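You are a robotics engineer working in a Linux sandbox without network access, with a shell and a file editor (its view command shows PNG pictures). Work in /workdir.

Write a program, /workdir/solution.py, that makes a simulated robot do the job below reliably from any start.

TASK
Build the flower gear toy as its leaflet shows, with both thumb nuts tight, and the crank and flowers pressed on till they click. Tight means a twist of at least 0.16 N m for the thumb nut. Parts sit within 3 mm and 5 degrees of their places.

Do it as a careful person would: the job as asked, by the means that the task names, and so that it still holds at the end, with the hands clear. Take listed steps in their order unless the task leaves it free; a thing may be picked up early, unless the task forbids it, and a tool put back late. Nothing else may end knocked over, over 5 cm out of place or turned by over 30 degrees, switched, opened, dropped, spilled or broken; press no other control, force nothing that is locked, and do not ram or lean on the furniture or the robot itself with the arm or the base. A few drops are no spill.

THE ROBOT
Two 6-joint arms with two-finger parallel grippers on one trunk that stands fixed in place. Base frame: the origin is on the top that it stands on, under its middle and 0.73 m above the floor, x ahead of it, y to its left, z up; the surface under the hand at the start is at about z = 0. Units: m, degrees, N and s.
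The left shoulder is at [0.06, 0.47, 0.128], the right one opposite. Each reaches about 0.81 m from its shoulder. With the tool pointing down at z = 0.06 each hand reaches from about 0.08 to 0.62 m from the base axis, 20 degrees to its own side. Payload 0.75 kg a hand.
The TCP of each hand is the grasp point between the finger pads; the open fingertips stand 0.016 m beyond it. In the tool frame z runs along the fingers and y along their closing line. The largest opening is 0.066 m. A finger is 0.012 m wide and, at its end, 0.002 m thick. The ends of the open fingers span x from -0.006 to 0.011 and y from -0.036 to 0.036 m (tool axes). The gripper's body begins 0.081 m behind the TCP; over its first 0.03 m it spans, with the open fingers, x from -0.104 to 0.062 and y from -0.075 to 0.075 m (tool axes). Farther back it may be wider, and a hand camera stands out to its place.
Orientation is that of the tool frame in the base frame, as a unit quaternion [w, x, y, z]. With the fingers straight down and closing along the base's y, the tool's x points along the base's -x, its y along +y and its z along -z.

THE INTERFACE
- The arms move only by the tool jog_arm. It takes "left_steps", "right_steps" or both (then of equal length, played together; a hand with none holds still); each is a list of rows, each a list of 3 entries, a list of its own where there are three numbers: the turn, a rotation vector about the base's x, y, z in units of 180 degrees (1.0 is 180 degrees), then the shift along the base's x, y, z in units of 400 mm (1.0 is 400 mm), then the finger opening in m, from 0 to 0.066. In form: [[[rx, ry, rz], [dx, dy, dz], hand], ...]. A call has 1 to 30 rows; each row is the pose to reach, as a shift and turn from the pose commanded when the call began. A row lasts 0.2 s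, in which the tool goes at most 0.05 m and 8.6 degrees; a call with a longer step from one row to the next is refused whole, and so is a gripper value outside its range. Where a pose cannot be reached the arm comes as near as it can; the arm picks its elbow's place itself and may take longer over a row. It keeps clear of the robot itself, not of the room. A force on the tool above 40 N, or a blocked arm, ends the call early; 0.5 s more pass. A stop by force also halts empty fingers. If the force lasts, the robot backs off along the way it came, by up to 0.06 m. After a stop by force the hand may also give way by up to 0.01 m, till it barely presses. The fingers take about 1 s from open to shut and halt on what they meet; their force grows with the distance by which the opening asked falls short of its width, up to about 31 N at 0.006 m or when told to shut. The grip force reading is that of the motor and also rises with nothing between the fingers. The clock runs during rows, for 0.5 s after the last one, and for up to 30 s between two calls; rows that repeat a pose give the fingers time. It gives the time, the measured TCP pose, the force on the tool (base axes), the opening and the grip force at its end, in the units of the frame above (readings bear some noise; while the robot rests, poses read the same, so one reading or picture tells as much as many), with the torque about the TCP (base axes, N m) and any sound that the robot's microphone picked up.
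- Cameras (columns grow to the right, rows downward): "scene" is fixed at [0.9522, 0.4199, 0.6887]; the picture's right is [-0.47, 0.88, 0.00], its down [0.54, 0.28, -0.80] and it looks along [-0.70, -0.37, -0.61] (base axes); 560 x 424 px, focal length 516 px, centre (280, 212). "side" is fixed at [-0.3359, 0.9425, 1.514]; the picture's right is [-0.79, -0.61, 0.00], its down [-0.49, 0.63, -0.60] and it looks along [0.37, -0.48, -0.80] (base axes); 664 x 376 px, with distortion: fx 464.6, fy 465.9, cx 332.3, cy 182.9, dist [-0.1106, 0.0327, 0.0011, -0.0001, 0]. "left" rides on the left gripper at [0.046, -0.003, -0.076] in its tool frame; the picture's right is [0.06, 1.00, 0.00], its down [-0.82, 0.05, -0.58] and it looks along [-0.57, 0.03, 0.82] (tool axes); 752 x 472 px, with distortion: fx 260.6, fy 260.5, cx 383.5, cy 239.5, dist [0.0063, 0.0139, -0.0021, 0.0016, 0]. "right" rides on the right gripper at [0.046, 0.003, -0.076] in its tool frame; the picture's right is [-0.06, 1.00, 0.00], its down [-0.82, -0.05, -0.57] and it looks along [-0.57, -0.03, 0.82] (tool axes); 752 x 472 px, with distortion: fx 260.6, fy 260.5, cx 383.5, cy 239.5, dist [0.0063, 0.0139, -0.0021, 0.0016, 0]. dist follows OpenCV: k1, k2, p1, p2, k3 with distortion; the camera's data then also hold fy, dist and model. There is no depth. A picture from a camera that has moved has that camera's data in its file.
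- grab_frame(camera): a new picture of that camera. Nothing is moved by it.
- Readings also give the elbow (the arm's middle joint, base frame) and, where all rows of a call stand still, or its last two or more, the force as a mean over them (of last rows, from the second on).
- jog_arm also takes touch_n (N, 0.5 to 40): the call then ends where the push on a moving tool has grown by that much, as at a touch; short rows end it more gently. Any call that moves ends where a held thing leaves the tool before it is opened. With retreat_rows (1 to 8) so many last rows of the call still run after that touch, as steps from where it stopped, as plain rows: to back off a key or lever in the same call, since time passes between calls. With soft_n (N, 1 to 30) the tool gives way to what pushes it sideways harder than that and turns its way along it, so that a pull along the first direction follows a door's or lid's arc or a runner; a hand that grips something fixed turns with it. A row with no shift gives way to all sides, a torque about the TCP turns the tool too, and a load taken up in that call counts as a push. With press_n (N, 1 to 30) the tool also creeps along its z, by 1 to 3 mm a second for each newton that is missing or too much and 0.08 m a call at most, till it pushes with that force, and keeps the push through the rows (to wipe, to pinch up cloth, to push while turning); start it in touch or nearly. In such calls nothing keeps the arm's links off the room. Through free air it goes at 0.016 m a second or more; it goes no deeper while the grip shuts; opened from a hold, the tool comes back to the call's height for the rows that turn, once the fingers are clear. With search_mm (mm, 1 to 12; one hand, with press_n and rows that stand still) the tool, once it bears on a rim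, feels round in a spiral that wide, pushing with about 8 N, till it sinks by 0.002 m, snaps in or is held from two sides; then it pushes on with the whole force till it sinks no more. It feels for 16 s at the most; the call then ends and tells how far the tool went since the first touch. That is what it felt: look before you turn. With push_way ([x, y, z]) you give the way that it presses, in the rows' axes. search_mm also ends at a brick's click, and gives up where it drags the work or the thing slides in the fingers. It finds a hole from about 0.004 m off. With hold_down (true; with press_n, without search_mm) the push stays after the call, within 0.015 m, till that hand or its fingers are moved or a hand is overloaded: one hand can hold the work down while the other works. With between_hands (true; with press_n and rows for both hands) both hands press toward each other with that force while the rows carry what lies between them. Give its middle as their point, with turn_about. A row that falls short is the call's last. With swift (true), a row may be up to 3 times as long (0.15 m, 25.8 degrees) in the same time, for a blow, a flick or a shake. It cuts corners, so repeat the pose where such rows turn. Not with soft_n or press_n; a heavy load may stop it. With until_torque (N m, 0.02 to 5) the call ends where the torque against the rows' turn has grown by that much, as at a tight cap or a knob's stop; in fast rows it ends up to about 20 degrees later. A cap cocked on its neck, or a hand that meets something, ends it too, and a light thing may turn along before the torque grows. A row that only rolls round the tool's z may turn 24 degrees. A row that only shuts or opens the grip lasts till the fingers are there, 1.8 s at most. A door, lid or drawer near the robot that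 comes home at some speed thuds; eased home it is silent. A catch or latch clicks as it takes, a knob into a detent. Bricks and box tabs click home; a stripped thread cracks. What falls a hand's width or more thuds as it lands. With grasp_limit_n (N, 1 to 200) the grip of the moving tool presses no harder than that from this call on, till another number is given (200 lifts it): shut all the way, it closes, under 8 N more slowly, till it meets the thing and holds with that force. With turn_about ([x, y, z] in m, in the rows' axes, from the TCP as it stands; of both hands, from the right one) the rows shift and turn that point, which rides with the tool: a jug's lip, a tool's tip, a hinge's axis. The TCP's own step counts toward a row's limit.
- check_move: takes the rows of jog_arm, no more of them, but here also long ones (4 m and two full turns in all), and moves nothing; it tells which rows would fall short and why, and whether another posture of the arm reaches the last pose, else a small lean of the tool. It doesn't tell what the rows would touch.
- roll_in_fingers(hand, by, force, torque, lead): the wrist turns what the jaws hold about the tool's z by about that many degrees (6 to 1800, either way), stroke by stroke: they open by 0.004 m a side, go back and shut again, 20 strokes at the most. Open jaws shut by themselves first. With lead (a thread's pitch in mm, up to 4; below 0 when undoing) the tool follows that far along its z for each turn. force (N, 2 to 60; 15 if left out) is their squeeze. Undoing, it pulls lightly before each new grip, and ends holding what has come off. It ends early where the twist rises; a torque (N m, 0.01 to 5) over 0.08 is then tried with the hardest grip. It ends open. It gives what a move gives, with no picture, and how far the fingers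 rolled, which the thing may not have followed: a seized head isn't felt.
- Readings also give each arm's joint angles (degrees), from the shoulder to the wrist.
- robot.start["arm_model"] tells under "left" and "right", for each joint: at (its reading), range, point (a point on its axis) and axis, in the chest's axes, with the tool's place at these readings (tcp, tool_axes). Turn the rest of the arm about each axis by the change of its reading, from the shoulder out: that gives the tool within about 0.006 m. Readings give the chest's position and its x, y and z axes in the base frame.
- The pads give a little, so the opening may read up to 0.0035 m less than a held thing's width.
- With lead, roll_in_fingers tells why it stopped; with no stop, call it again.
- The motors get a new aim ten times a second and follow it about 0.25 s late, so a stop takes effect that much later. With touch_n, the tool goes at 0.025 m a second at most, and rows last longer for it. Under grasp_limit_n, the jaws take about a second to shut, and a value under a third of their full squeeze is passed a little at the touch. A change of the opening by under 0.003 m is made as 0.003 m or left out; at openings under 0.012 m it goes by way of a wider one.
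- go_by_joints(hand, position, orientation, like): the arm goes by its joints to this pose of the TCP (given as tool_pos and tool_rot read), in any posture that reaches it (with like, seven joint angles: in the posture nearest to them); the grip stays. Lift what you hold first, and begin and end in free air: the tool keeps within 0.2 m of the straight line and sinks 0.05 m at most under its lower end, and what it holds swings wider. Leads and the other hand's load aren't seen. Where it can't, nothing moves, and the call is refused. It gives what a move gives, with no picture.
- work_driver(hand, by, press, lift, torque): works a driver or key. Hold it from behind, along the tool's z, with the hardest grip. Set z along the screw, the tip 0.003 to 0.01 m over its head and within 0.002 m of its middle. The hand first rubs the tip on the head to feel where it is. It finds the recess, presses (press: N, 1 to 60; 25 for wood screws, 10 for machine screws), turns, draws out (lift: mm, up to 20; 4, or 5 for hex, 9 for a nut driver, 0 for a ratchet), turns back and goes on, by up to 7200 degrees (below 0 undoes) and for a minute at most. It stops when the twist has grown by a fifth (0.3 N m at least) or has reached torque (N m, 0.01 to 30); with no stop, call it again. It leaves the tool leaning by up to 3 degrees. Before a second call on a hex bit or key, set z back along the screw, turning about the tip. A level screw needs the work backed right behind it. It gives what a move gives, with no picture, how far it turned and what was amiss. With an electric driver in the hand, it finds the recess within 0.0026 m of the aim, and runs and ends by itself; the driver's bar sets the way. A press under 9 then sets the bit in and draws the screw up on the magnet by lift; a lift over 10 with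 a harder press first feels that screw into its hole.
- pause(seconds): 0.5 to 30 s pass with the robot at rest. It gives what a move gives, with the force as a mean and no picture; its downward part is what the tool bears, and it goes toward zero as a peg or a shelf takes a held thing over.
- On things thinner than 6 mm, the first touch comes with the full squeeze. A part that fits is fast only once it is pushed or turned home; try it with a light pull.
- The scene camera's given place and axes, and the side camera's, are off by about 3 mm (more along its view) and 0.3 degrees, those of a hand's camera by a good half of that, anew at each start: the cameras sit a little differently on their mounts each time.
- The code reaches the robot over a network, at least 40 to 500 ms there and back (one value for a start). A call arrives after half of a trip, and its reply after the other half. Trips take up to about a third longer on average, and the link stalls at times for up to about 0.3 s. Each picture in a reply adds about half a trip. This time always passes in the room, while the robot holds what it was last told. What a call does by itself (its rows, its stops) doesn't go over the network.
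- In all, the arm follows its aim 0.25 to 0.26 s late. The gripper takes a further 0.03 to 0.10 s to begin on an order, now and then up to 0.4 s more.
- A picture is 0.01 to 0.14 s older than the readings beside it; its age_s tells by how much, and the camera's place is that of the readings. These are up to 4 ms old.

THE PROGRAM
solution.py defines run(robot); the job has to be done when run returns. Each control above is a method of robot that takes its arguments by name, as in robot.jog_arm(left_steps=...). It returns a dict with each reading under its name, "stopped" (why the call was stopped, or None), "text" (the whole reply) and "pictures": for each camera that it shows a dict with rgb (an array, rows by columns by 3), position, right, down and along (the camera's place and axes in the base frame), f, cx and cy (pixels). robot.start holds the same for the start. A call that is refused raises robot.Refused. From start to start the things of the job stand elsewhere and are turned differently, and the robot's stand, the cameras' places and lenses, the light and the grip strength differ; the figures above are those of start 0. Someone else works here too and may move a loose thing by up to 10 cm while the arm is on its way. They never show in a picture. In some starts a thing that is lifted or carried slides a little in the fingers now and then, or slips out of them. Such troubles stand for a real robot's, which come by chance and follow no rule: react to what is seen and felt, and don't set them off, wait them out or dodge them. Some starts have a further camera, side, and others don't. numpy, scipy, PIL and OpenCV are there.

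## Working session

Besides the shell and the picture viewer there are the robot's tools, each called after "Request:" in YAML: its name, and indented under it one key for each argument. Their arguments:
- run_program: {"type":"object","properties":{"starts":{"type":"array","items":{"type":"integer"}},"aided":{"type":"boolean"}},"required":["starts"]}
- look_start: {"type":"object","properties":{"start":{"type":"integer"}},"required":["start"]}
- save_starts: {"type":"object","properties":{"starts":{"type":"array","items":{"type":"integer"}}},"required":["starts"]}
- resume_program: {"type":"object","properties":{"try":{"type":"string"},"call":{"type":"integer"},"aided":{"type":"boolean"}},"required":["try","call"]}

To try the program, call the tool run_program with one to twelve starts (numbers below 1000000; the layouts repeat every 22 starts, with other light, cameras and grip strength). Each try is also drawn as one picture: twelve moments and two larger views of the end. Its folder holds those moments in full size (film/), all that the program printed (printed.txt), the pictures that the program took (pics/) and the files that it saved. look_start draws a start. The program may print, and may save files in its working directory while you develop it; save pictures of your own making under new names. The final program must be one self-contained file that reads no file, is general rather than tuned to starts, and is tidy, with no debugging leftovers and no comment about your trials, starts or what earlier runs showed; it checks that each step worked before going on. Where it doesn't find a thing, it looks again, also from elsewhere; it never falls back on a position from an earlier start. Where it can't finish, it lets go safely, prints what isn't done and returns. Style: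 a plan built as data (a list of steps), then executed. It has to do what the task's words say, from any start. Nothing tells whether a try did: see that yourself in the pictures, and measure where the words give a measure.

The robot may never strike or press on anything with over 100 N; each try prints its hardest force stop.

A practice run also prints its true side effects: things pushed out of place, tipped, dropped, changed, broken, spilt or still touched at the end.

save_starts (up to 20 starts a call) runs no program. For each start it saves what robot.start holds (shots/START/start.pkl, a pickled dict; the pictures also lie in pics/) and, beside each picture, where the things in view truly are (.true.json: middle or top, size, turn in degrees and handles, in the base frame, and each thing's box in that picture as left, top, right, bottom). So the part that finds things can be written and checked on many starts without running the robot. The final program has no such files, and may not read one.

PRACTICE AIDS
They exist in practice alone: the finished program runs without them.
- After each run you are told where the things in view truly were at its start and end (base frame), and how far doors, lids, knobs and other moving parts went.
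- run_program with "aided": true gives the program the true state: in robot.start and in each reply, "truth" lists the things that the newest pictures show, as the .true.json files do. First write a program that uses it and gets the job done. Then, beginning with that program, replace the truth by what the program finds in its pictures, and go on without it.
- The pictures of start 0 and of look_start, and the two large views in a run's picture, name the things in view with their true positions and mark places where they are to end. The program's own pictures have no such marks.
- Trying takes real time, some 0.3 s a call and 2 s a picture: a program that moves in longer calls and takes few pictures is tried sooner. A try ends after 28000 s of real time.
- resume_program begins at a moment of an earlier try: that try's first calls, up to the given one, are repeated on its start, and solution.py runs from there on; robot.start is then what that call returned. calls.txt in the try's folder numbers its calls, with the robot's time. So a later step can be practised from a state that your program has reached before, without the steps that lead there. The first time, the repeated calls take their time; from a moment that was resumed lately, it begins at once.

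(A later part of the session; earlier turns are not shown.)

```bash
cd /workdir; cat src/k_job.py
```

```text
from j_crew import *


# ---------------------------------------------------------------- both hands: handling the parts

# A part's pose in the base when it is home, how high above that it meets its counterpart, and the number of turns
# about its axis that do as well.
Seat = namedtuple("Seat", "frame entry choices")
LYING = np.r_[2.0, 2.0, 0.7, 2 * DEG, 2 * DEG, 3 * DEG]
SEATED = np.r_[1.0, 1.0, 2.0, 2 * DEG, 2 * DEG, 3 * DEG]
HELD = np.r_[1.5, 0.3, 1.0, 1 * DEG, 3 * DEG, 3 * DEG]
MISFITS = [pose(height * Z, turn(Y * tilt * DEG)) for height, tilt in ((0, 0), (5, 0), (10, 0), (7, 10), (7, -10))]
SLACK, FAINT = 3.5, 0.22
WOUND_BACK, WOUND_UP, CLEAR_OF_NUT, TIGHT = -105 * DEG, 158 * DEG, 43.0, 0.3


class Guess:
    """Where an opening truly is, beside its measured place along some ways, in view of the misses so far."""

    def __init__(self, ways, catch):
        self.ways, self.catch = ways, catch
        self.places = np.stack(np.meshgrid(*[np.arange(-3.6, 3.7, 0.3)] * len(ways)), -1).reshape(-1, len(ways))
        self.odds = 1 / (1 + (self.places ** 2).sum(1) / 2) ** 3

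    def chances(self, landing, catch):
        return 1 / (1 + (((self.places - landing) ** 2).sum(-1) / catch ** 2) ** 2)

    def best(self):
        return self.places[np.argmax(self.chances(self.places[:, None], 1.2 * self.catch) @ self.odds)] @ self.ways

    def missed(self, landing):
        self.odds = self.odds * (1 - 0.85 * self.chances(self.ways @ landing, self.catch))


class Carriers(Scouts):
    def pick(self, hand, part, leg):
        """Takes a part, and lifts it clear."""
        part.put(part.local @ inverse(part.frame) @ leg.start, part.anchor)
        part.failed.append(leg.start @ leg.grip.tool)
        hand.travel(backed(part.frame @ leg.grip.tool), leg.opening[0])
        view = hand.look()
        frame, agrees = hand.study(view, part, LYING, 8)
        log("  before", "%.2f" % agrees, show(twist_between(part.frame, frame)))  #dbg
        if agrees < PLAUSIBLE and (part.tint or view.fits.get(part.anchor) is False):
            if part.tint:
                part.put(None)
            raise Trouble(f"the {part.name} is not where it was")
        if part.tint:
            part.leave(frame)
        target = part.frame @ leg.grip.tool
        hand.slide(backed(target, 16), target)
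        missed = twist_between(np.eye(4), inverse(target) @ hand.tool)
        hand.squeeze(0)
        log("  grasp", show(missed), "width", hand.width, leg.grip.hold.width)  #dbg
        if not leg.grip.hold.width - 3.6 < hand.width < leg.grip.hold.width + 2 or hand.width < 1.5:
            raise Trouble(f"the fingers did not close on the {part.name}")
        grasp = leg.grip.tool @ nudged(np.eye(4), missed * [1, 0, 1, 0, 1, 1])
        hand.held, hand.in_hand, hand.leg = part, inverse(grasp), leg
        if part.kind is STRIP:
            self.survey.known.discard("strip")
        hand.slide(shifted(hand.tool, 22 * Z), step=4.0)

    def study_held(self, hand, spreads=HELD):
        """Takes a picture, and measures in it how the held part sits in the fingers, unless it is too slim for that."""
        view = hand.look()
        if hand.held.kind is not AXLE and hand.held.kind is not SIGN:
            frame, agrees = hand.study(view, hand.held, spreads, 6, hand.tool @ pose(PAD - 4 * Z))
            log("  held", "%.2f" % agrees, show(twist_between(hand.in_hand, inverse(hand.tool) @ frame)))  #dbg
            if agrees > FAINT:
                hand.in_hand = inverse(hand.tool) @ frame
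                hand.carry()
        return view

    def release(self, hand, opening):
        hand.squeeze(opening)
        hand.held = None
        hand.slide(backed(hand.tool), step=6.0)

    def lay(self, hand, end, opening):
        """Lays the held part down, and sees how it has come to rest."""
        part = hand.held
        floor = placed(end, part.kind.shape.points)[:, 2].min()  #dbg
        hand.travel(shifted(end, 20 * Z) @ inverse(hand.in_hand))
        self.study_held(hand)
        hand.dip(shifted(end, 0.5 * Z) @ inverse(hand.in_hand), 3.0)
        log("  laid at", placed(part.frame, part.kind.shape.points)[:, 2].min() - floor, hand.reply[hand.hand + "_force"])  #dbg
        self.release(hand, opening + 4)
        spot, view = part.middle, hand.look()
        frame, agrees = hand.study(view, part, LYING, 6)
        log("  lies", "%.2f" % agrees, show(twist_between(part.frame, frame)))  #dbg
        part.leave(frame)
        if agrees < SURE and part.tint:
            part.put(None)
            self.find_at([part], [view], spot)

    def put_away(self, hand):
        """Lays what a hand holds on a free place, or else where it was taken from."""
        part, leg = hand.held, hand.leg
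        sunk = max(self.bench.floors(leg.start[:3, 3], 0)) - placed(leg.start, part.kind.shape.points)[:, 2].min()
        way = Planner(self.bench, part).way_down(hand.hand, leg.grip)
        self.lay(hand, *(way or (shifted(leg.start, max(sunk, 0) * Z), leg.opening[0])))

    def bring(self, part, seat, fitters=SIDE, leaning=4.0):
        """Carries a part, changing the grip as needed, till a hand holds it ready for its seat. Gives that hand."""
        for hand in self.hands.values():
            if hand.held is part:
                return hand
        for legs in range(6):
            if part.local is None:
                self.find(part)
            base = self.survey.frame("base")
            leg = Planner(self.bench, part, base @ seat.frame @ spins(seat.choices), fitters, leaning, 4.0 + 3 * legs).first_leg()
            if leg is None:
                raise Trouble(f"the {part.name} cannot be grasped")
            log(" leg", leg.hand, "hold", leg.grip.hold.width, "from", leg.start[:3, 3], describe(leg.start @ leg.grip.tool), "to", leg.end[:3, 3], describe(leg.end @ leg.grip.tool), leg.opening)  #dbg
            hand = self.use(leg.hand)
            hand.seat = seat._replace(frame=inverse(base) @ leg.end)
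            self.pick(hand, part, leg)
            if leg.last:
                return hand
            self.lay(hand, leg.end, leg.opening[1])
        raise Trouble(f"the {part.name} could not be turned the right way up")

    def over_seat(self, hand, seat, height, beside=0):
        return shifted(self.survey.frame("base") @ seat.frame, height * Z + beside) @ inverse(hand.in_hand)

    def off_seat(self, frame, seat):
        return twist_between(self.survey.frame("base") @ seat.frame, frame)

    def engage(self, hand, seat, depth=5.0, ways=np.eye(3)[:2], catch=1.0):
        """Lowers the held part till it has entered this deep. After a miss it lifts it, looks, and tries beside."""
        part, guess, drift = hand.held, Guess(ways, catch), 0 * Z
        hand.travel(self.over_seat(hand, seat, seat.entry + 22))
        self.study_held(hand)
        hand.clicked = False
        for _ in range(16):
            aim = guess.best()
            hand.slide(self.over_seat(hand, seat, seat.entry + 12, aim - drift), step=3.0)
            if not self.study_held(hand, HELD / 2).fits.get("base"):
                raise Trouble("the base is not where it was")
            hand.dip(self.over_seat(hand, seat, seat.entry - 3, aim - drift), 5.0)
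            log("  peck", aim[:2], show(self.off_seat(part.frame, seat)), hand.reply[hand.hand + "_force"])  #dbg
            if 2.5 < seat.entry - self.off_seat(part.frame, seat)[2] < depth:
                hand.send([hand.bearing(part.frame[:3, 3], 13.0)] * 3)
                log("  bear", show(self.off_seat(part.frame, seat)), hand.reply[hand.hand + "_force"])  #dbg
            landing = self.off_seat(part.frame, seat)[:3]
            self.survey.doubt("base", 0.4, 0.15 * DEG)
            if hand.clicked or seat.entry - landing[2] > depth:
                return
            guess.missed(landing)
            drift = drift + 0.3 * (landing - aim) * [1, 1, 0]
        raise Trouble(f"the {part.name} does not go into its place")

    def lower(self, hand, twist):
        """Takes the engaged part down to its seat. Where it catches, it is twisted to and fro by this angle."""
        part, seat = hand.held, hand.seat
        for swing in (0, 0, twist, 1.5 * twist):
            off = self.off_seat(part.frame, seat)
            beside, height = off[:3] * [0.7, 0.7, 0], max(off[2] - 5, 0)
            if swing:
                hand.slide(*[self.over_seat(hand, seat._replace(frame=seat.frame @ flat_pose(0, 0, side * swing)), height, beside)
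                             for side in (1, -1)], step=2.0)
            hand.dip(self.over_seat(hand, seat, -1.0, beside), 4.0)
            log("  down", show(self.off_seat(part.frame, seat)), hand.reply[hand.hand + "_force"])  #dbg
            self.survey.doubt("base", 0.5, 0.2 * DEG)
            if self.off_seat(part.frame, seat)[2] < SLACK:
                return

    def is_home(self, frame, seat):
        off = self.off_seat(frame, seat)
        return length(off[:2]) < 2.6 and abs(off[2]) < 2.8 and length(off[3:5]) < 4.5 * DEG

    def check_seat(self, part, seat, *details):
        """Makes sure by close pictures that a part is in its place."""
        frame, agrees = self.inspect(part, MISFITS, *details)
        log("  inspected", "%.2f" % agrees, show(self.off_seat(frame, seat)))  #dbg
        if agrees < FAINT:
            part.put(None if part.tint else part.frame)
            raise Trouble(f"the {part.name} is not to be seen in its place")
        if not self.is_home(frame, seat):
            part.leave(frame)
            raise Trouble(f"the {part.name} is not right in its place")

    def leave_seated(self, hand):
        """Lets go of the seated part, and looks whether it is in its place."""
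        part, seat = hand.held, hand.seat
        hand.relax()
        self.release(hand, hand.leg.opening[1])
        part.put(seat.frame, "base")
        frame, agrees = hand.study(hand.look(), part, SEATED, 5)
        log("  seated", "%.2f" % agrees, show(self.off_seat(frame, seat)))  #dbg
        if part.kind is SIGN:
            self.check_seat(part, seat, yaw_of(self.survey.frame("base")) + np.arange(60, 121, 15) * DEG)
        elif agrees < PLAUSIBLE or not self.is_home(frame, seat):
            self.check_seat(part, seat)
        elif part.tint:
            part.put(inverse(self.survey.frame("base")) @ frame, "base")

    def mount(self, part, seat, twist):
        hand = self.bring(part, seat)
        self.engage(hand, hand.seat)
        self.lower(hand, twist)
        self.leave_seated(hand)

    def come_clear(self, keep):
        """Backs the hands off. What they hold is laid down, unless it is to be kept and cannot be taken anew."""
        for hand in self.hands.values():
            hand.relax()
            if hand.held and hand.width < 0.3 * hand.leg.grip.hold.width:
                hand.held.put(None)
                hand.held = None
            if not hand.held and hand.grip == 0:
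                hand.squeeze(hand.width + 8)
            if hand.tool[2, 3] < CRUISE - 40:
                hand.slide(shifted(hand.tool, 30 * Z) if hand.held else backed(hand.tool), step=6.0)
            if hand.held and (hand.held.tint or not keep):
                self.put_away(hand)


# ---------------------------------------------------------------- the steps of the job

class Crew(Carriers):
    def fit_axle(self, colour):
        self.mount(self.parts[f"{colour} axle"], Seat(pose((HOLES[colour], AXLE_LINE, 10)), 14, 24), 5 * DEG)

    def fit_gear(self, colour):
        """Its teeth are turned to fall between those of the neighbours that are there."""
        order = list(HOLES)
        neighbours = [other for other in order if abs(order.index(other) - order.index(colour)) == 1
                      and self.parts[f"{other} gear"].anchor == "base"]
        phase = np.angle(sum(-np.exp(-1j * TEETH[other] * yaw_of(self.parts[f"{other} gear"].local)) for other in neighbours))
        seat = Seat(flat_pose(HOLES[colour], AXLE_LINE, phase / TEETH[colour], BASE_TOP), 20, TEETH[colour])
        self.mount(self.parts[f"{colour} gear"], seat, 7 * DEG)

    def fit_strip(self):
        self.mount(self.parts["strip"], Seat(pose((0, AXLE_LINE, POST_TOP)), STUD_TOP - POST_TOP, 1), 0.7 * DEG)

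    def start_nut(self, part, side):
        """Sets a nut on its stud with the wrist wound back, and gives it the first turn."""
        hand = self.bring(part, Seat(pose((POSTS[side], AXLE_LINE, NUT_SEAT)), STUD_TOP - NUT_SEAT, 12), [side], 400.0)
        rolled = -SIDE[side] * hand.joints_for(self.over_seat(hand, hand.seat, 0))[5]
        seat = hand.seat._replace(frame=hand.seat.frame @ flat_pose(0, 0, rolled - WOUND_BACK))
        for _ in range(3):
            self.engage(hand, seat, 1.3)
            before = self.off_seat(part.frame, seat)[2]
            if hand.roll(WOUND_UP, 12.0, until_torque=0.15):
                hand.reset_aim()
            height = self.off_seat(part.frame, seat)[2]
            log("  first turn", before, height, hand.rolled / DEG)  #dbg
            if hand.rolled > WOUND_UP - 10 * DEG and height < min(THREAD_LENGTH + 0.3, before - 0.3):
                break
            hand.roll(WOUND_BACK - 10 * DEG, 12.0)
        else:
            raise Trouble(f"the {part.name} does not take the thread")
        hand.held = None
        part.put(shifted(seat.frame, (THREAD_LENGTH - 0.75 * THREAD_PITCH) * Z), "base")
        hand.relax()
        self.wind_back(hand, part)

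    def wind_back(self, hand, part):
        """Lets go of a nut, winds the wrist back, and measures how high the nut stands on its stud."""
        hand.squeeze(CLEAR_OF_NUT)
        hand.roll(WOUND_BACK)
        self.survey.doubt("base", 1.5, 0.5 * DEG)
        view = hand.look()
        part.put(inverse(self.survey.frame("base")) @ best_spin(NUT, part.frame, [view], []), "base")
        frame, agrees = hand.study(view, part, np.r_[0.4, 0.4, 1.0, 1 * DEG, 1 * DEG, 10 * DEG], 6)
        log("  nut", "%.2f" % agrees, part.local[2, 3] - NUT_SEAT, frame[2, 3] - NUT_SEAT)  #dbg
        if agrees < PLAUSIBLE:
            hand.slide(backed(hand.tool), step=6.0)
            frame, agrees = self.inspect(part, MISFITS[:2])
            log("  inspected", "%.2f" % agrees, show(twist_between(part.frame, frame)))  #dbg
            if agrees < PLAUSIBLE or length((frame - part.frame)[:2, 3]) > 3:
                part.put(None)
                raise Trouble(f"the {part.name} did not stay on its stud")
        part.local[2, 3] = frame[2, 3]

    def grip_nut(self, hand, part):
        """Shuts the fingers on a nut that is on its stud, with the wrist wound back."""
        hold = NUT.holds[0]
        above = (hold.centre[2] + PAD[2] - hold.reach) * Z
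        if length(part.frame[:3, 3] + above - hand.tool[:3, 3]) > 12 or abs(hand.rolled - WOUND_BACK) > 20 * DEG:
            rolled = -SIDE[hand.hand] * hand.joints_for(pose(part.frame[:3, 3] + above, hanging(0)))[5]
            hand.travel(backed(pose(part.frame[:3, 3] + above, hanging(rolled - WOUND_BACK))), CLEAR_OF_NUT)
            hand.look()
        hand.slide(pose(part.frame[:3, 3] + above, turn_onto(hand.tool[:3, 2], -Z) @ hand.tool[:3, :3]), step=2.0)
        hand.relax(0)

    def wrench(self, hand):
        """Winds the wrist up, little by little, against a nut that has stopped. Tells whether it bore the twist."""
        twists = [0.0]
        while len(twists) < 16 and np.mean(twists[-2:]) < TIGHT and hand.rolled < WOUND_UP + 5 * DEG:
            hand.roll(-SIDE[hand.hand] * hand.aim[5] + 1.0 * DEG)
            twists.append(hand.twist)
        log("   twists", np.array(twists), hand.rolled / DEG)  #dbg
        return np.mean(twists[-2:]) >= TIGHT

    def tighten_nut(self, part, side):
        """Runs a nut down stroke by stroke, the last of the way slowly, and tries its twist."""
        for stroke in range(16):
            hand = self.use(side)
            self.grip_nut(hand, part)
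            quick = min(WOUND_BACK + (part.local[2, 3] - NUT_SEAT - 0.9) / THREAD_PITCH * 2 * np.pi, WOUND_UP)
            stopped = quick > WOUND_BACK + 30 * DEG and hand.roll(quick, until_torque=0.15)
            if not stopped and quick < WOUND_UP:
                stopped = hand.roll(WOUND_UP - 10 * DEG, 4.0, until_torque=0.1)
            part.local[2, 3] -= THREAD_PITCH * (hand.rolled - WOUND_BACK) / (2 * np.pi)
            log("  stroke", hand.rolled / DEG, stopped, "%.2f" % hand.twist, hand.width)  #dbg
            tight = (stopped or hand.twist > 0.17) and self.wrench(hand)
            if stopped:
                hand.squeeze(CLEAR_OF_NUT)
                hand.reset_aim()
            self.wind_back(hand, part)
            height = part.local[2, 3] - NUT_SEAT
            if tight and height > 2.0:
                raise Trouble(f"the {part.name} binds above its seat")
            if tight:
                return hand.slide(backed(hand.tool), step=6.0)
            if stroke > 2 and height > THREAD_LENGTH - 0.7:
                part.leave(part.frame)
                raise Trouble(f"the {part.name} has not taken the thread")
        raise Trouble(f"the {part.name} does not get tight")

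    def fit_nut(self, side):
        part = self.parts[f"{side} nut"]
        if part.anchor != "base":
            self.start_nut(part, side)
        self.tighten_nut(part, side)

    def press(self, hand, point, most):
        """Bears down on a point harder and harder till there is a click, and eases off. Tells whether there was one."""
        for aim in [hand.bearing(point, force) for force in range(14, most + 1, 4)]:
            if hand.clicked:
                break
            if hand.send([aim] * 4):
                hand.reset_aim()
                break
            log("  press", hand.clicked, hand.tool[:3, 3], hand.reply[hand.hand + "_force"], hand.width)  #dbg
        hand.relax()
        return hand.clicked

    def fingertip_pose(self, point):
        """The handiest way to set one corner of the shut fingertips on a point: the side, and the tool's pose."""
        tools = np.array([pose(point - axes @ (corner, 0, PAD[2]), axes) for yaw in range(0, 360, 15)
                          for pitch, corner in ((-6, FINGER[0, 1]), (6, FINGER[0, 2])) for axes in [hanging(yaw * DEG, pitch * DEG)]])
        fingers, solids = hand_points(0), self.bench.near(point, 200)
        room = np.array([clearance(placed(tool, fingers[fingers[:, 2] < 8]), solids, 5.0) for tool in tools])
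        costs = np.array([ease(side, self.survey.offsets(side), tools, 2.0) + 0.3 * (5 - room) ** 2 for side in SIDE])
        side, best = np.unravel_index(np.argmin(costs), costs.shape)
        log("  tip", list(SIDE)[side], describe(tools[best]), room[best], costs.min())  #dbg
        return list(SIDE)[side], tools[best]

    def click_cap(self, part):
        """Presses a flower or the crank home with the shut fingertips. Tells whether it clicked."""
        top = 100 * Z * (1 - part.kind.shape.first_hit(100 * Z, np.zeros((1, 3)))[0])
        side, tool = self.fingertip_pose(placed(part.frame, top))
        hand, tool = self.use(side), inverse(part.frame) @ tool
        hand.clicked = False
        hand.travel(shifted(part.frame @ tool, 25 * Z), 0)
        hand.look()
        hand.slide(shifted(part.frame @ tool, 10 * Z), step=3.0)
        hand.dip(part.frame @ tool, 3.0)
        log("  tips", show(twist_between(part.frame @ tool, hand.tool)))  #dbg
        part.fast = self.press(hand, placed(part.frame, top), 42)
        log("  tips", show(twist_between(part.frame @ tool, hand.tool)))  #dbg
        hand.slide(shifted(hand.tool, 30 * Z), step=6.0)
        self.survey.doubt("base", 0.5, 0.2 * DEG)

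    def fit_cap(self, name, colour):
        """Sets a flower or the crank on a gear's spigot. If it is held about its middle, it is pressed on at once."""
        part, seat = self.parts[name], Seat(pose((HOLES[colour], AXLE_LINE, HUB_TOP)), SPIGOT_TOP - HUB_TOP, 24)
        if part.fast:
            return
        if part.anchor != "base":
            hand = self.bring(part, seat)
            self.engage(hand, hand.seat, 4.0)
            part.fast = hand.clicked or hand.leg.grip.hold.centre[0] == 0 and self.press(hand, part.frame[:3, 3], 30)
            log("  pressed", show(self.off_seat(part.frame, hand.seat)))  #dbg
            self.leave_seated(hand)
        if not part.fast:
            self.click_cap(part)
        if not part.fast:
            self.check_seat(part, seat._replace(frame=flat_pose(*seat.frame[:2, 3], yaw_of(part.local), HUB_TOP)))
            raise Trouble(f"the {name} did not click")

    def fit_sign(self):
        """The sign goes in by the corner under the fingers, is drawn against the slot's end, and is then set upright."""
        hand = self.bring(self.parts["sign"], Seat(pose((*SLOT.mean(0), BASE_TOP - SLOT_DEPTH)), SLOT_DEPTH, 1))
        corner, across = SIGN.shape.high * X, self.survey.frame("base")[:3, 1]

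        def tilted(inside, depth, tilt):
            lean = pose(corner + (-inside, 0, SLOT_DEPTH - depth), turn(Y * tilt * DEG))
            return Seat(hand.seat.frame @ lean @ pose(-corner), depth, 1)

        self.engage(hand, tilted(7, 7, 9), 3.5, across[None], 0.5)
        beside = self.off_seat(hand.held.frame, hand.seat)[:3] @ across * across
        hand.slide(*[self.over_seat(hand, tilted(*stage), 0, beside) for stage in ((-3, 4, 8), (-4, 4, 4), (-4, 4, 0))], step=1.0)
        log("  upright", show(self.off_seat(hand.held.frame, hand.seat)), hand.reply[hand.hand + "_force"])  #dbg
        self.lower(hand, 1 * DEG)
        self.leave_seated(hand)

    def recover(self):
        """Brings the hands clear after a trouble, and looks anew where things are."""
        self.come_clear(keep=True)
        if self.bench.seen_parts():
            self.find_parts(self.look_round(self.busy))

    def do(self, action, *details):
        """Carries out one step of the plan, with new tries after troubles. Tells whether it is done."""
        for attempt in range(7):
            try:
                if attempt:
                    self.recover()
                getattr(self, action)(*details)
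                return True
            except self.faults as trouble:
                print(f"{wording(action, *details)}: {trouble}")
                log("TROUBLE", action, details, "call", self.robot.calls, trouble, "" if isinstance(trouble, Trouble) else traceback.format_exc())  #dbg
        return False

    def withdraw(self):
        """Leaves both hands empty and clear of everything."""
        for _ in range(3):
            try:
                self.come_clear(keep=False)
                for hand in self.hands.values():
                    self.park(hand)
                return
            except self.faults as trouble:
                print(f"withdraw: {trouble}")
                log("TROUBLE withdraw", trouble, traceback.format_exc())  #dbg
        for hand in self.hands.values():
            hand.squeeze(hand.width + 10)


def wording(action, *details):
    return " ".join([action.replace("_", " "), *details[:1]])


PLAN = ([("survey_table",)]
        + [("fit_axle", colour) for colour in HOLES]
        + [("fit_gear", colour) for colour in ("red", "blue", "green", "yellow", "pink")]
        + [("fit_strip",), ("fit_nut", "right"), ("fit_nut", "left")]
        + [("fit_cap", f"{colour} flower", colour) for colour in ("blue", "red", "yellow", "pink")]
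        + [("fit_cap", "crank", "green"), ("fit_sign",)])


def run(robot):
    crew, steps = Crew(robot), list(PLAN)
    while steps and crew.do(*steps[0]):
        steps.pop(0)
    crew.withdraw()
    print("Not done: " + "; ".join(wording(*step) for step in steps) if steps else "The toy is built.")
```

```bash
cd /workdir; cat src/a_geom.py src/b_kin.py src/c_things.py
```

```text
from collections import namedtuple

import cv2
import numpy as np
from scipy.spatial.transform import Rotation

DEG = np.pi / 180
X, Y, Z = np.eye(3)


# ---------------------------------------------------------------- geometry

def unit(v):
    return v / np.maximum(np.linalg.norm(v, axis=-1, keepdims=True), 1e-12)


def length(v):
    return float(np.linalg.norm(v))


def angle_between(a, b):
    return float(np.arccos(np.clip(unit(a) @ unit(b), -1, 1)))


def wrapped(angle, period=2 * np.pi):
    return (angle + period / 2) % period - period / 2


def heading(angle):
    return np.array([np.cos(angle), np.sin(angle), 0.0])


def turn(vector):
    return cv2.Rodrigues(np.asarray(vector, float))[0]


def turn_vector(matrix):
    return Rotation.from_matrix(matrix).as_rotvec()


def turn_onto(a, b):
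    """The smallest turn that takes direction a onto direction b."""
    axis = np.cross(a, b)
    if length(axis) < 1e-9:
        axis = np.cross(a, X if abs(a[0]) < 0.9 else Y)
    return turn(unit(axis) * angle_between(a, b))


def pose(place=(0, 0, 0), axes=np.eye(3)):
    result = np.eye(4)
    result[:3, :3], result[:3, 3] = axes, place
    return result


def flat_pose(x, y, yaw, z=0.0):
    return pose((x, y, z), turn(Z * yaw))


def inverse(frame):
    return pose(-frame[:3, 3] @ frame[:3, :3], frame[:3, :3].T)


def placed(frame, points):
    return np.asarray(points, float) @ frame[:3, :3].T + frame[:3, 3]


def shifted(frame, shift):
    return pose(frame[:3, 3] + shift, frame[:3, :3])


def nudged(frame, twist):
    """The frame after a shift and a turn about its own origin, both in outer axes."""
    return pose(frame[:3, 3] + twist[:3], turn(twist[3:]) @ frame[:3, :3])


def twist_between(start, end):
    return np.r_[end[:3, 3] - start[:3, 3], turn_vector(end[:3, :3] @ start[:3, :3].T)]


def cross_matrix(v):
    return np.array([[0, -v[2], v[1]], [v[2], 0, -v[0]], [-v[1], v[0], 0]])


def yaw_of(frame):
    return float(np.arctan2(frame[1, 0], frame[0, 0]))


def circle(radius, centre=(0, 0), corners=32, start=0.0):
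    angles = start + np.arange(corners) * 2 * np.pi / corners
    return np.c_[np.cos(angles), np.sin(angles)] * radius + centre


def oblong(long, wide, centre=(0, 0)):
    return np.array([[-1, -1], [1, -1], [1, 1], [-1, 1]]) * [long / 2, wide / 2] + centre


def lifted(outline, z):
    return np.c_[outline, np.full(len(outline), float(z))]


def along_outline(outline, step):
    """Evenly spaced points of a closed outline, their directions and their sides' numbers."""
    sides = np.roll(outline, -1, 0) - outline
    ends = np.cumsum(np.linalg.norm(sides, axis=1))
    count = max(int(ends[-1] / step), 10)
    at = (np.arange(count) + 0.5) * ends[-1] / count
    side = np.searchsorted(ends, at)
    ways = unit(sides)[side]
    return outline[side] + sides[side] - ways * (ends[side] - at)[:, None], ways, side


Prism = namedtuple("Prism", "outline bottom top tapers white", defaults=((1.0, 1.0), False))


class Shape:
    """A solid of convex prisms along z, with the rims of its holes (outline, z, facing)."""

    def __init__(self, prisms, rims=(), step=1.0):
        self.corners, self.white = [], [prism.white for prism in prisms]
        planes, self.first, points, ways, faces = [], [], [], [], []
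        for outline, bottom, top, tapers, _ in prisms:
            first, sides, centre = len(planes), len(outline), outline.mean(0)
            low, high = (lifted(centre + (outline - centre) * taper, z) for taper, z in zip(tapers, (bottom, top)))
            self.corners.append(np.r_[low, high])
            self.first.append(first)
            outward = unit(np.cross(np.roll(low, -1, 0) - low, high - low))
            planes += list(np.c_[outward, (outward * low).sum(1)]) + [[0, 0, -1, -bottom], [0, 0, 1, top]]
            for ring, cap, sense in ((low, sides, -1), (high, sides + 1, 1)):
                at, way, side = along_outline(ring[:, :2], step)
                points.append(lifted(at, ring[0, 2]))
                ways.append(lifted(way, 0) * sense)
                faces.append(np.c_[np.full(len(side), cap), side] + first)
            count = max(int((top - bottom) / step), 1)
            for share in (np.arange(count) + 0.5) / count:
                points.append(low + share * (high - low))
                ways.append(unit(high - low))
                faces.append(np.c_[np.roll(np.arange(sides), 1), np.arange(sides)] + first)
        self.planes, self.points = np.array(planes, float), np.concatenate(self.corners)
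        self.low, self.high = self.points.min(0), self.points.max(0)
        self.middle = (self.low + self.high) / 2
        self.radius = np.linalg.norm(self.points - self.middle, axis=1).max()
        points, ways, faces = map(np.concatenate, (points, ways, faces))
        beside = self.planes[faces[:, 1], :3] + self.planes[faces[:, 0], :3] * np.where(ways[:, 2:] == 0, -1, 1)
        bare = self.depths(points + 0.02 * beside) < 0
        self.edge_points, self.edge_ways, self.edge_faces = points[bare], ways[bare], faces[bare]
        self.rims = [(lifted(at, z), lifted(way, 0) * -facing, facing)
                     for outline, z, facing in rims for at, way, _ in [along_outline(outline, step)]]

    def depths(self, points):
        """How deep each point lies in the solid; below zero outside it."""
        heights = points @ self.planes[:, :3].T - self.planes[:, 3]
        return -np.maximum.reduceat(heights, self.first, axis=1).min(1)

    def first_hit(self, eye, points):
        """Where the rays from the eye enter the solid: 1 at the point, infinity for a miss."""
        slope = (points - eye) @ self.planes[:, :3].T
        slope[np.abs(slope) < 1e-9] = 1e-9
        at = (self.planes[:, 3] - self.planes[:, :3] @ eye) / slope
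        enter = np.maximum.reduceat(np.where(slope < 0, at, -np.inf), self.first, axis=1)
        leave = np.minimum.reduceat(np.where(slope > 0, at, np.inf), self.first, axis=1)
        return np.where((enter < leave) & (leave > 0), enter, np.inf).min(1)

    def edges(self, eye):
        """The edge points seen from the eye, their directions, and which of them bound the silhouette."""
        facing = (self.planes[:, :3] @ eye > self.planes[:, 3])[self.edge_faces]
        upright = self.edge_ways[:, 2] != 0
        keep = np.where(upright, facing[:, 0] != facing[:, 1], facing.any(1))
        points = [self.edge_points[keep]]
        ways = [(self.edge_ways * np.where(facing[:, 0], 1, -1)[:, None])[keep]]
        for at, way, side in self.rims:
            if (eye[2] - at[0, 2]) * side > 0:
                points.append(at)
                ways.append(way)
        points, ways = np.concatenate(points), np.concatenate(ways)
        distance = np.linalg.norm(points - eye, axis=1)
        hit = self.first_hit(eye, points + 0.05 * unit(np.cross(points - eye, ways)))
        seen = hit > 1 - 0.6 / distance
        return points[seen], ways[seen], np.isinf(hit[seen])
from a_geom import *


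# ---------------------------------------------------------------- the arms' build

SIDE = {"left": 1, "right": -1}
SHOULDER = np.array([60.0, 470.0, 128.0])
UPPER_ARM, FOREARM, HAND = np.array([60.0, 0.0, 300.0]), 300.0, 199.7
JOINT_RANGE = np.array([[-170, -98, 12, -165, 14, -168], [170, 67, 165, 165, 121, 168]]) * DEG
USUAL_LOAD = np.array([0.0, 7.0, 4.0, 0.0, 0.0, 0.0])


def shoulder_of(hand):
    return SHOULDER * [1, SIDE[hand], 1]


def forward(hand, joints):
    """The tool's pose at these joint angles, with a point on each joint's axis and the axes."""
    roll = -SIDE[hand] * Z
    place, axes, points, lines = shoulder_of(hand), np.eye(3), [], []
    links = ((roll, 0 * Z), (Y, UPPER_ARM), (Y, FOREARM * Z), (roll, 0 * Z), (Y, 0 * Z), (roll, HAND * Z))
    for angle, (line, link) in zip(joints, links):
        points.append(place)
        lines.append(axes @ line)
        axes = axes @ turn(line * angle)
        place = place + axes @ link
    return pose(place, axes), np.array(points), np.array(lines)


def jacobian(place, points, lines):
    return np.r_[np.cross(lines, place - points).T, lines.T]


def backward(hand, tool):
    """The joint angles for one or many poses of the tool (elbow up, wrist unflipped); NaN out of reach."""
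    wrist = tool[..., :3, 3] - HAND * tool[..., :3, 2] - shoulder_of(hand)
    upper, span = length(UPPER_ARM), np.linalg.norm(wrist, axis=-1)
    span = np.where((span > 150) & (span < upper + FOREARM - 1), span, np.nan)
    kink = np.arctan2(UPPER_ARM[0], UPPER_ARM[2])
    bend = np.arccos((span ** 2 - upper ** 2 - FOREARM ** 2) / (2 * upper * FOREARM))
    lean = np.arccos(wrist[..., 2] / span) - np.arctan2(FOREARM * np.sin(bend), upper + FOREARM * np.cos(bend))
    outward = unit(wrist * [1, 1, 0])
    cos, sin = np.cos(lean + bend)[..., None], np.sin(lean + bend)[..., None]
    rest = np.stack([cos * outward - sin * Z, outward[..., [1, 0, 2]] * [-1, 1, 0], sin * outward + cos * Z], -2) @ tool[..., :3, :3]
    sense = -SIDE[hand]
    return np.stack([sense * np.arctan2(wrist[..., 1], wrist[..., 0]), lean - kink, bend + kink,
                     sense * np.arctan2(rest[..., 1, 2], rest[..., 0, 2]), np.arccos(np.clip(rest[..., 2, 2], -1, 1)),
                     sense * np.arctan2(rest[..., 2, 1], -rest[..., 2, 0])], -1)


def margins(joints):
    """How far each joint is from the nearer end of its range."""
    return np.minimum(joints - JOINT_RANGE[0], JOINT_RANGE[1] - joints)


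def in_range(joints):
    return bool((margins(joints) > 0).all())


def gravity_load(tool, points, lines):
    """The torque of the arm's weight on each joint, in N m."""
    masses = ((0.6 * points[2] + 0.4 * points[1], 0.8, 1), (0.5 * (points[2] + points[4]), 0.8, 2),
              (0.55 * points[4] + 0.45 * tool[:3, 3], 1.0, 5))
    return sum(0.0098 * mass * (np.cross(centre - points, -Z) * lines).sum(1) * (np.arange(6) <= last)
               for centre, mass, last in masses)


def hanging(yaw, pitch=0.0):
    """Tool axes with the fingers down and the camera looking along yaw; pitch leans the fingers that way."""
    return turn(Z * yaw) @ turn(-Y * pitch) @ np.diag([-1.0, 1.0, -1.0])


# Sections of a finger in the tool's axes: z, x from and to, y from and to (beyond half the opening).
FINGER = np.array([[15.0, -1.6, 8.4, 0.0, 0.9], [-30.0, -18.0, 18.0, 4.5, 21.0], [-50.0, -25.5, 29.5, 6.0, 27.0],
                   [-72.0, -25.5, 29.5, 6.0, 27.0]])
PAD = np.array([3.4, 0.0, 15.0])
FINGER_EDGES = np.array([[[8.35, 0.85, 15.0], [15.25, 16.53, -20.0]], [[-14.35, 3.51, -20.0], [-1.59, -0.06, 15.0]],
                         [[-0.5, 0.0, 14.9], [6.5, 0.0, 14.9]]])
CAMERA_SEAT = {"left": pose((46.2, -2.5, -77.3), turn(np.array([-28.05, -26.4, 83.62]) * DEG)),
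               "right": pose((46.5, 3.0, -77.3), turn(np.array([-26.81, -28.51, 90.25]) * DEG))}


def on_fingers(points, width):
    """Points of one finger, for both fingers at this opening."""
    return [(points + Y * width / 2) * [1, side, 1] for side in (1, -1)]


def finger_hulls(width):
    rings = [np.array([[x, y, z] for x in (x0, x1) for y in (y0, y1)]) for z, x0, x1, y0, y1 in FINGER]
    return [hull for low, high in zip(rings, rings[1:]) for hull in on_fingers(np.r_[low, high], width)]


def finger_edges(width):
    shares = np.linspace(0.05, 0.95, 14)[:, None]
    points = np.concatenate([start + shares * (end - start) for start, end in FINGER_EDGES])
    ways = np.repeat(unit(FINGER_EDGES[:, 1] - FINGER_EDGES[:, 0]), len(shares), 0)
    return np.concatenate(on_fingers(points, width)), np.r_[-ways, ways * [1, -1, 1]]


def skin(start, end, spacing):
    """Points over the faces of a tapering box between two sections (z, x from, x to, y from, y to)."""
    start, end = np.array(start, float), np.array(end, float)
    rings = [start + share * (end - start) for share in np.linspace(0, 1, int(abs(end[0] - start[0]) / spacing) + 2)]
    return np.concatenate([lifted(np.r_[outline, along_outline(outline, spacing)[0]], z) for z, x0, x1, y0, y1 in rings
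                           for outline in [oblong(x1 - x0, y1 - y0, ((x0 + x1) / 2, (y0 + y1) / 2))]])


FINGER_SKIN = np.concatenate([skin(a, b, spacing) for a, b, spacing in zip(FINGER, FINGER[1:], (3.5, 7, 11))])
BODY_SKIN = np.concatenate([skin((near, *box), (far, *box), 16) for near, far, box in (
    (-70, -105, (-30, 34, -81, 81)), (-67, -115, (34, 65, -27, 27)), (-87, -153, (-109, -30, -35, 35)),
    (-105, -235, (-42, 42, -46, 46)))])


def hand_points(width):
    return np.concatenate(on_fingers(FINGER_SKIN, width) + [BODY_SKIN])
from b_kin import *


# ---------------------------------------------------------------- the things' sizes (mm)

BASE_SIZE, BASE_TOP, AXLE_LINE = (320.0, 116.0), 24.0, 12.0
HOLES = {"green": -94.2, "red": -42.6, "yellow": 6.0, "blue": 51.6, "pink": 94.2}
POSTS = {"left": -140.0, "right": 140.0}
SLOT, SLOT_DEPTH = oblong(60.6, 4.8, (0, -44)), 14.0
BOARD_SIZE, BOARD_TOP = (240.0, 220.0), 17.0
STRIP_SIZE, STRIP_THICK, REST_TOP = (310.0, 30.0), 7.0, 14.0
STRIP_HOLES = [circle(7.75, (u, 0)) for u in HOLES.values()] + [circle(4.5, (u, 0)) for u in POSTS.values()]
TEETH = {"green": 14, "red": 20, "yellow": 12, "blue": 18, "pink": 10}
AXLE_LENGTH, AXLE_STORE = 34.0, [(u, -85.0, 5.0) for u in (-80.0, -40.0, 0.0, 40.0, 80.0)]
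PEGS, SIGN_STORE = [(-75, 0), (0, 0), (-75, 75), (0, 75), (70, 75)], (60.0, -75.0, 5.0)
POST_TOP, NUT_SEAT, STUD_TOP, THREAD_PITCH, THREAD_LENGTH = 37.0, 44.4, 54.5, 1.25, 7.6
HUB_TOP, SPIGOT_TOP = 49.6, 58.0
LEAFLET_SIZE, LEAFLET_LEAN = (420.0, 297.0), 26 * DEG


def round_bar(radius, bottom, top, centre=(0, 0), corners=32, start=0.0, **more):
    return Prism(circle(radius, centre, corners, start), bottom, top, **more)


def block(long, wide, bottom, top, centre=(0, 0)):
    return Prism(oblong(long, wide, centre), bottom, top)


def gear_shape(teeth):
    pitch = 1.5 * teeth
    flank = np.array([[pitch - 4.2, 1.8], [pitch - 0.2, 2.0], [pitch + 2.5, 0.85]])
    tooth = np.r_[flank * [1, -1], flank[::-1]]
    return Shape([round_bar(pitch - 3.75, 0, 10), round_bar(7, 10, 23.2), round_bar(7, 23.2, 25.6, tapers=(1, 0.66)),
                  round_bar(3.2, 25.6, 33), round_bar(3.2, 33, 34, tapers=(1, 0.76))]
                 + [Prism(tooth @ turn(Z * k * 2 * np.pi / teeth)[:2, :2].T, 0, 10) for k in range(teeth)],
                 [(circle(3.2), 0, -1)])


def bulk(*prisms):
    """A plain stand-in for a thing, to keep clear of."""
    return Shape(prisms, step=20)


# A hold: the point between the pads, the width there, the closing lines' angles, how far the fingertips pass the point,
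# and the point's place along the tool's x.
Hold = namedtuple("Hold", "centre width lines reach across", defaults=(PAD[0],))
# A kind of part: it looks the same after a turn of 1 / folds about its z. It lies still when tilted about its x by
# one of its rests, and it rights itself when let go at a tilt up to steady (None: it cannot stand).
Kind = namedtuple("Kind", "shape bulk folds holds rests steady", defaults=((), None))


def gear_kind(teeth):
    tips = 1.5 * teeth + 2.5
    return Kind(gear_shape(teeth), bulk(round_bar(tips, 0, 10, corners=16), round_bar(7, 10, 25, corners=12), round_bar(3.2, 25, 34, corners=8)),
                teeth, [Hold((0, 0, 17.5), 14.0, (0, np.pi / teeth), 5.0), Hold((0, 0, 5), 2 * tips, (0,), 3.5)],
                (np.pi / 2 + np.arctan2(tips - 3.5, 23.5),), 38 * DEG)


GEARS = {colour: gear_kind(teeth) for colour, teeth in TEETH.items()}
FLOWER = Kind(Shape([round_bar(7.4, 0, 9.5), round_bar(9, 9.5, 18.7, corners=6), round_bar(6.4, 18.7, 22, tapers=(1, 0.78), white=True)]
                    + [round_bar(6, 9.5, 18.7, centre, 20) for centre in circle(10.7, corners=6)], [(circle(3.4), 0, -1)]),
              bulk(round_bar(7.4, 0, 9.5, corners=12), round_bar(17.6, 9.5, 18.7, corners=6), round_bar(6, 18.7, 22, corners=8)), 6,
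              [Hold((0, 0, 14.1), 30.5, (30 * DEG,), 5.0), Hold((0, 0, 14.1), 33.4, (0,), 5.0), Hold((0, 0, 3), 14.8, (0, 30 * DEG), 2.0)],
              (90 * DEG,), 0.0)
CRANK_PRISMS = [round_bar(7.5, 0, 9), round_bar(9.5, 9, 18), block(21.1, 9.6, 11, 18, (10.55, 0)),
                round_bar(5.5, 18, 36, (16.4, 0), white=True)]
CRANK = Kind(Shape(CRANK_PRISMS, [(circle(3.4), 0, -1)]), bulk(*CRANK_PRISMS), 1,
             [Hold((16.4, 0, 27), 11.0, np.arange(12) * 30 * DEG, reach) for reach in (4.0, 2.0, 0.5)]
             + [Hold((0, 0, 13.5), 19.0, (90 * DEG, -90 * DEG), 4.0)],
             (90 * DEG, -90 * DEG))
NUT_PRISMS = [round_bar(7, 0, 3), round_bar(14, 3, 13, corners=12, start=15 * DEG)]
NUT = Kind(Shape(NUT_PRISMS, [(circle(4), 0, -1), (circle(4), 13, 1)]), bulk(*NUT_PRISMS), 12,
           [Hold((0, 0, 8), 27.0, (0,), 4.0, 0.5), Hold((0, 0, 6), 27.0, (0,), 2.0, 0.5)], (90 * DEG,), 0.0)
NUT_FLIP = pose((0, 0, 16), turn(X * np.pi))
AXLE = Kind(Shape([round_bar(3, 0, 0.6, tapers=(0.8, 1)), round_bar(3, 0.6, 33.4), round_bar(3, 33.4, 34, tapers=(1, 0.8))], step=0.7),
            bulk(round_bar(3, 0, 34, corners=8)), 24, [Hold((0, 0, 24), 6.0, (0,), 5.0)])
SIGN = Kind(Shape([block(60, 4, 0, 42)]), bulk(block(60, 4, 0, 42)), 1, [Hold((20, 0, 32), 4.0, (90 * DEG, -90 * DEG), 6.0)])
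STRIP = Kind(Shape([block(*STRIP_SIZE, 0, STRIP_THICK)], [(hole, STRIP_THICK, 1) for hole in STRIP_HOLES], step=2),
             bulk(block(*STRIP_SIZE, 0, STRIP_THICK)), 1, [Hold((0, 0, 4), 30.0, (90 * DEG, -90 * DEG), 4.0)])

SCENERY = {
    "base": bulk(block(*BASE_SIZE, 0, BASE_TOP), *[round_bar(radius, BASE_TOP, top, (u, AXLE_LINE), 12) for u in POSTS.values()
                                                   for radius, top in ((8, POST_TOP), (4, STUD_TOP))]),
    "gear board": bulk(block(*BOARD_SIZE, 0, BOARD_TOP)),
    "flower board": bulk(block(*BOARD_SIZE, 0, BOARD_TOP), *[round_bar(2.8, BOARD_TOP, 24, peg, 8) for peg in PEGS]),
    "strip": bulk(block(*STRIP_SIZE, REST_TOP, REST_TOP + STRIP_THICK)),
}
REST = bulk(block(248, 50, 0, 3), *[block(12, 50, 3, REST_TOP, (u, 0)) for u in (-118, 118)])
LEAFLET = bulk(block(LEAFLET_SIZE[0] + 6, 40, -20, LEAFLET_SIZE[1], (0, 17)))
ROBOT_FEET = bulk(round_bar(48, 0, 90, corners=12), round_bar(25, 90, 900, corners=8),
                  *[round_bar(105, 0, 150, shoulder_of(hand)[:2], 12) for hand in SIDE])
```

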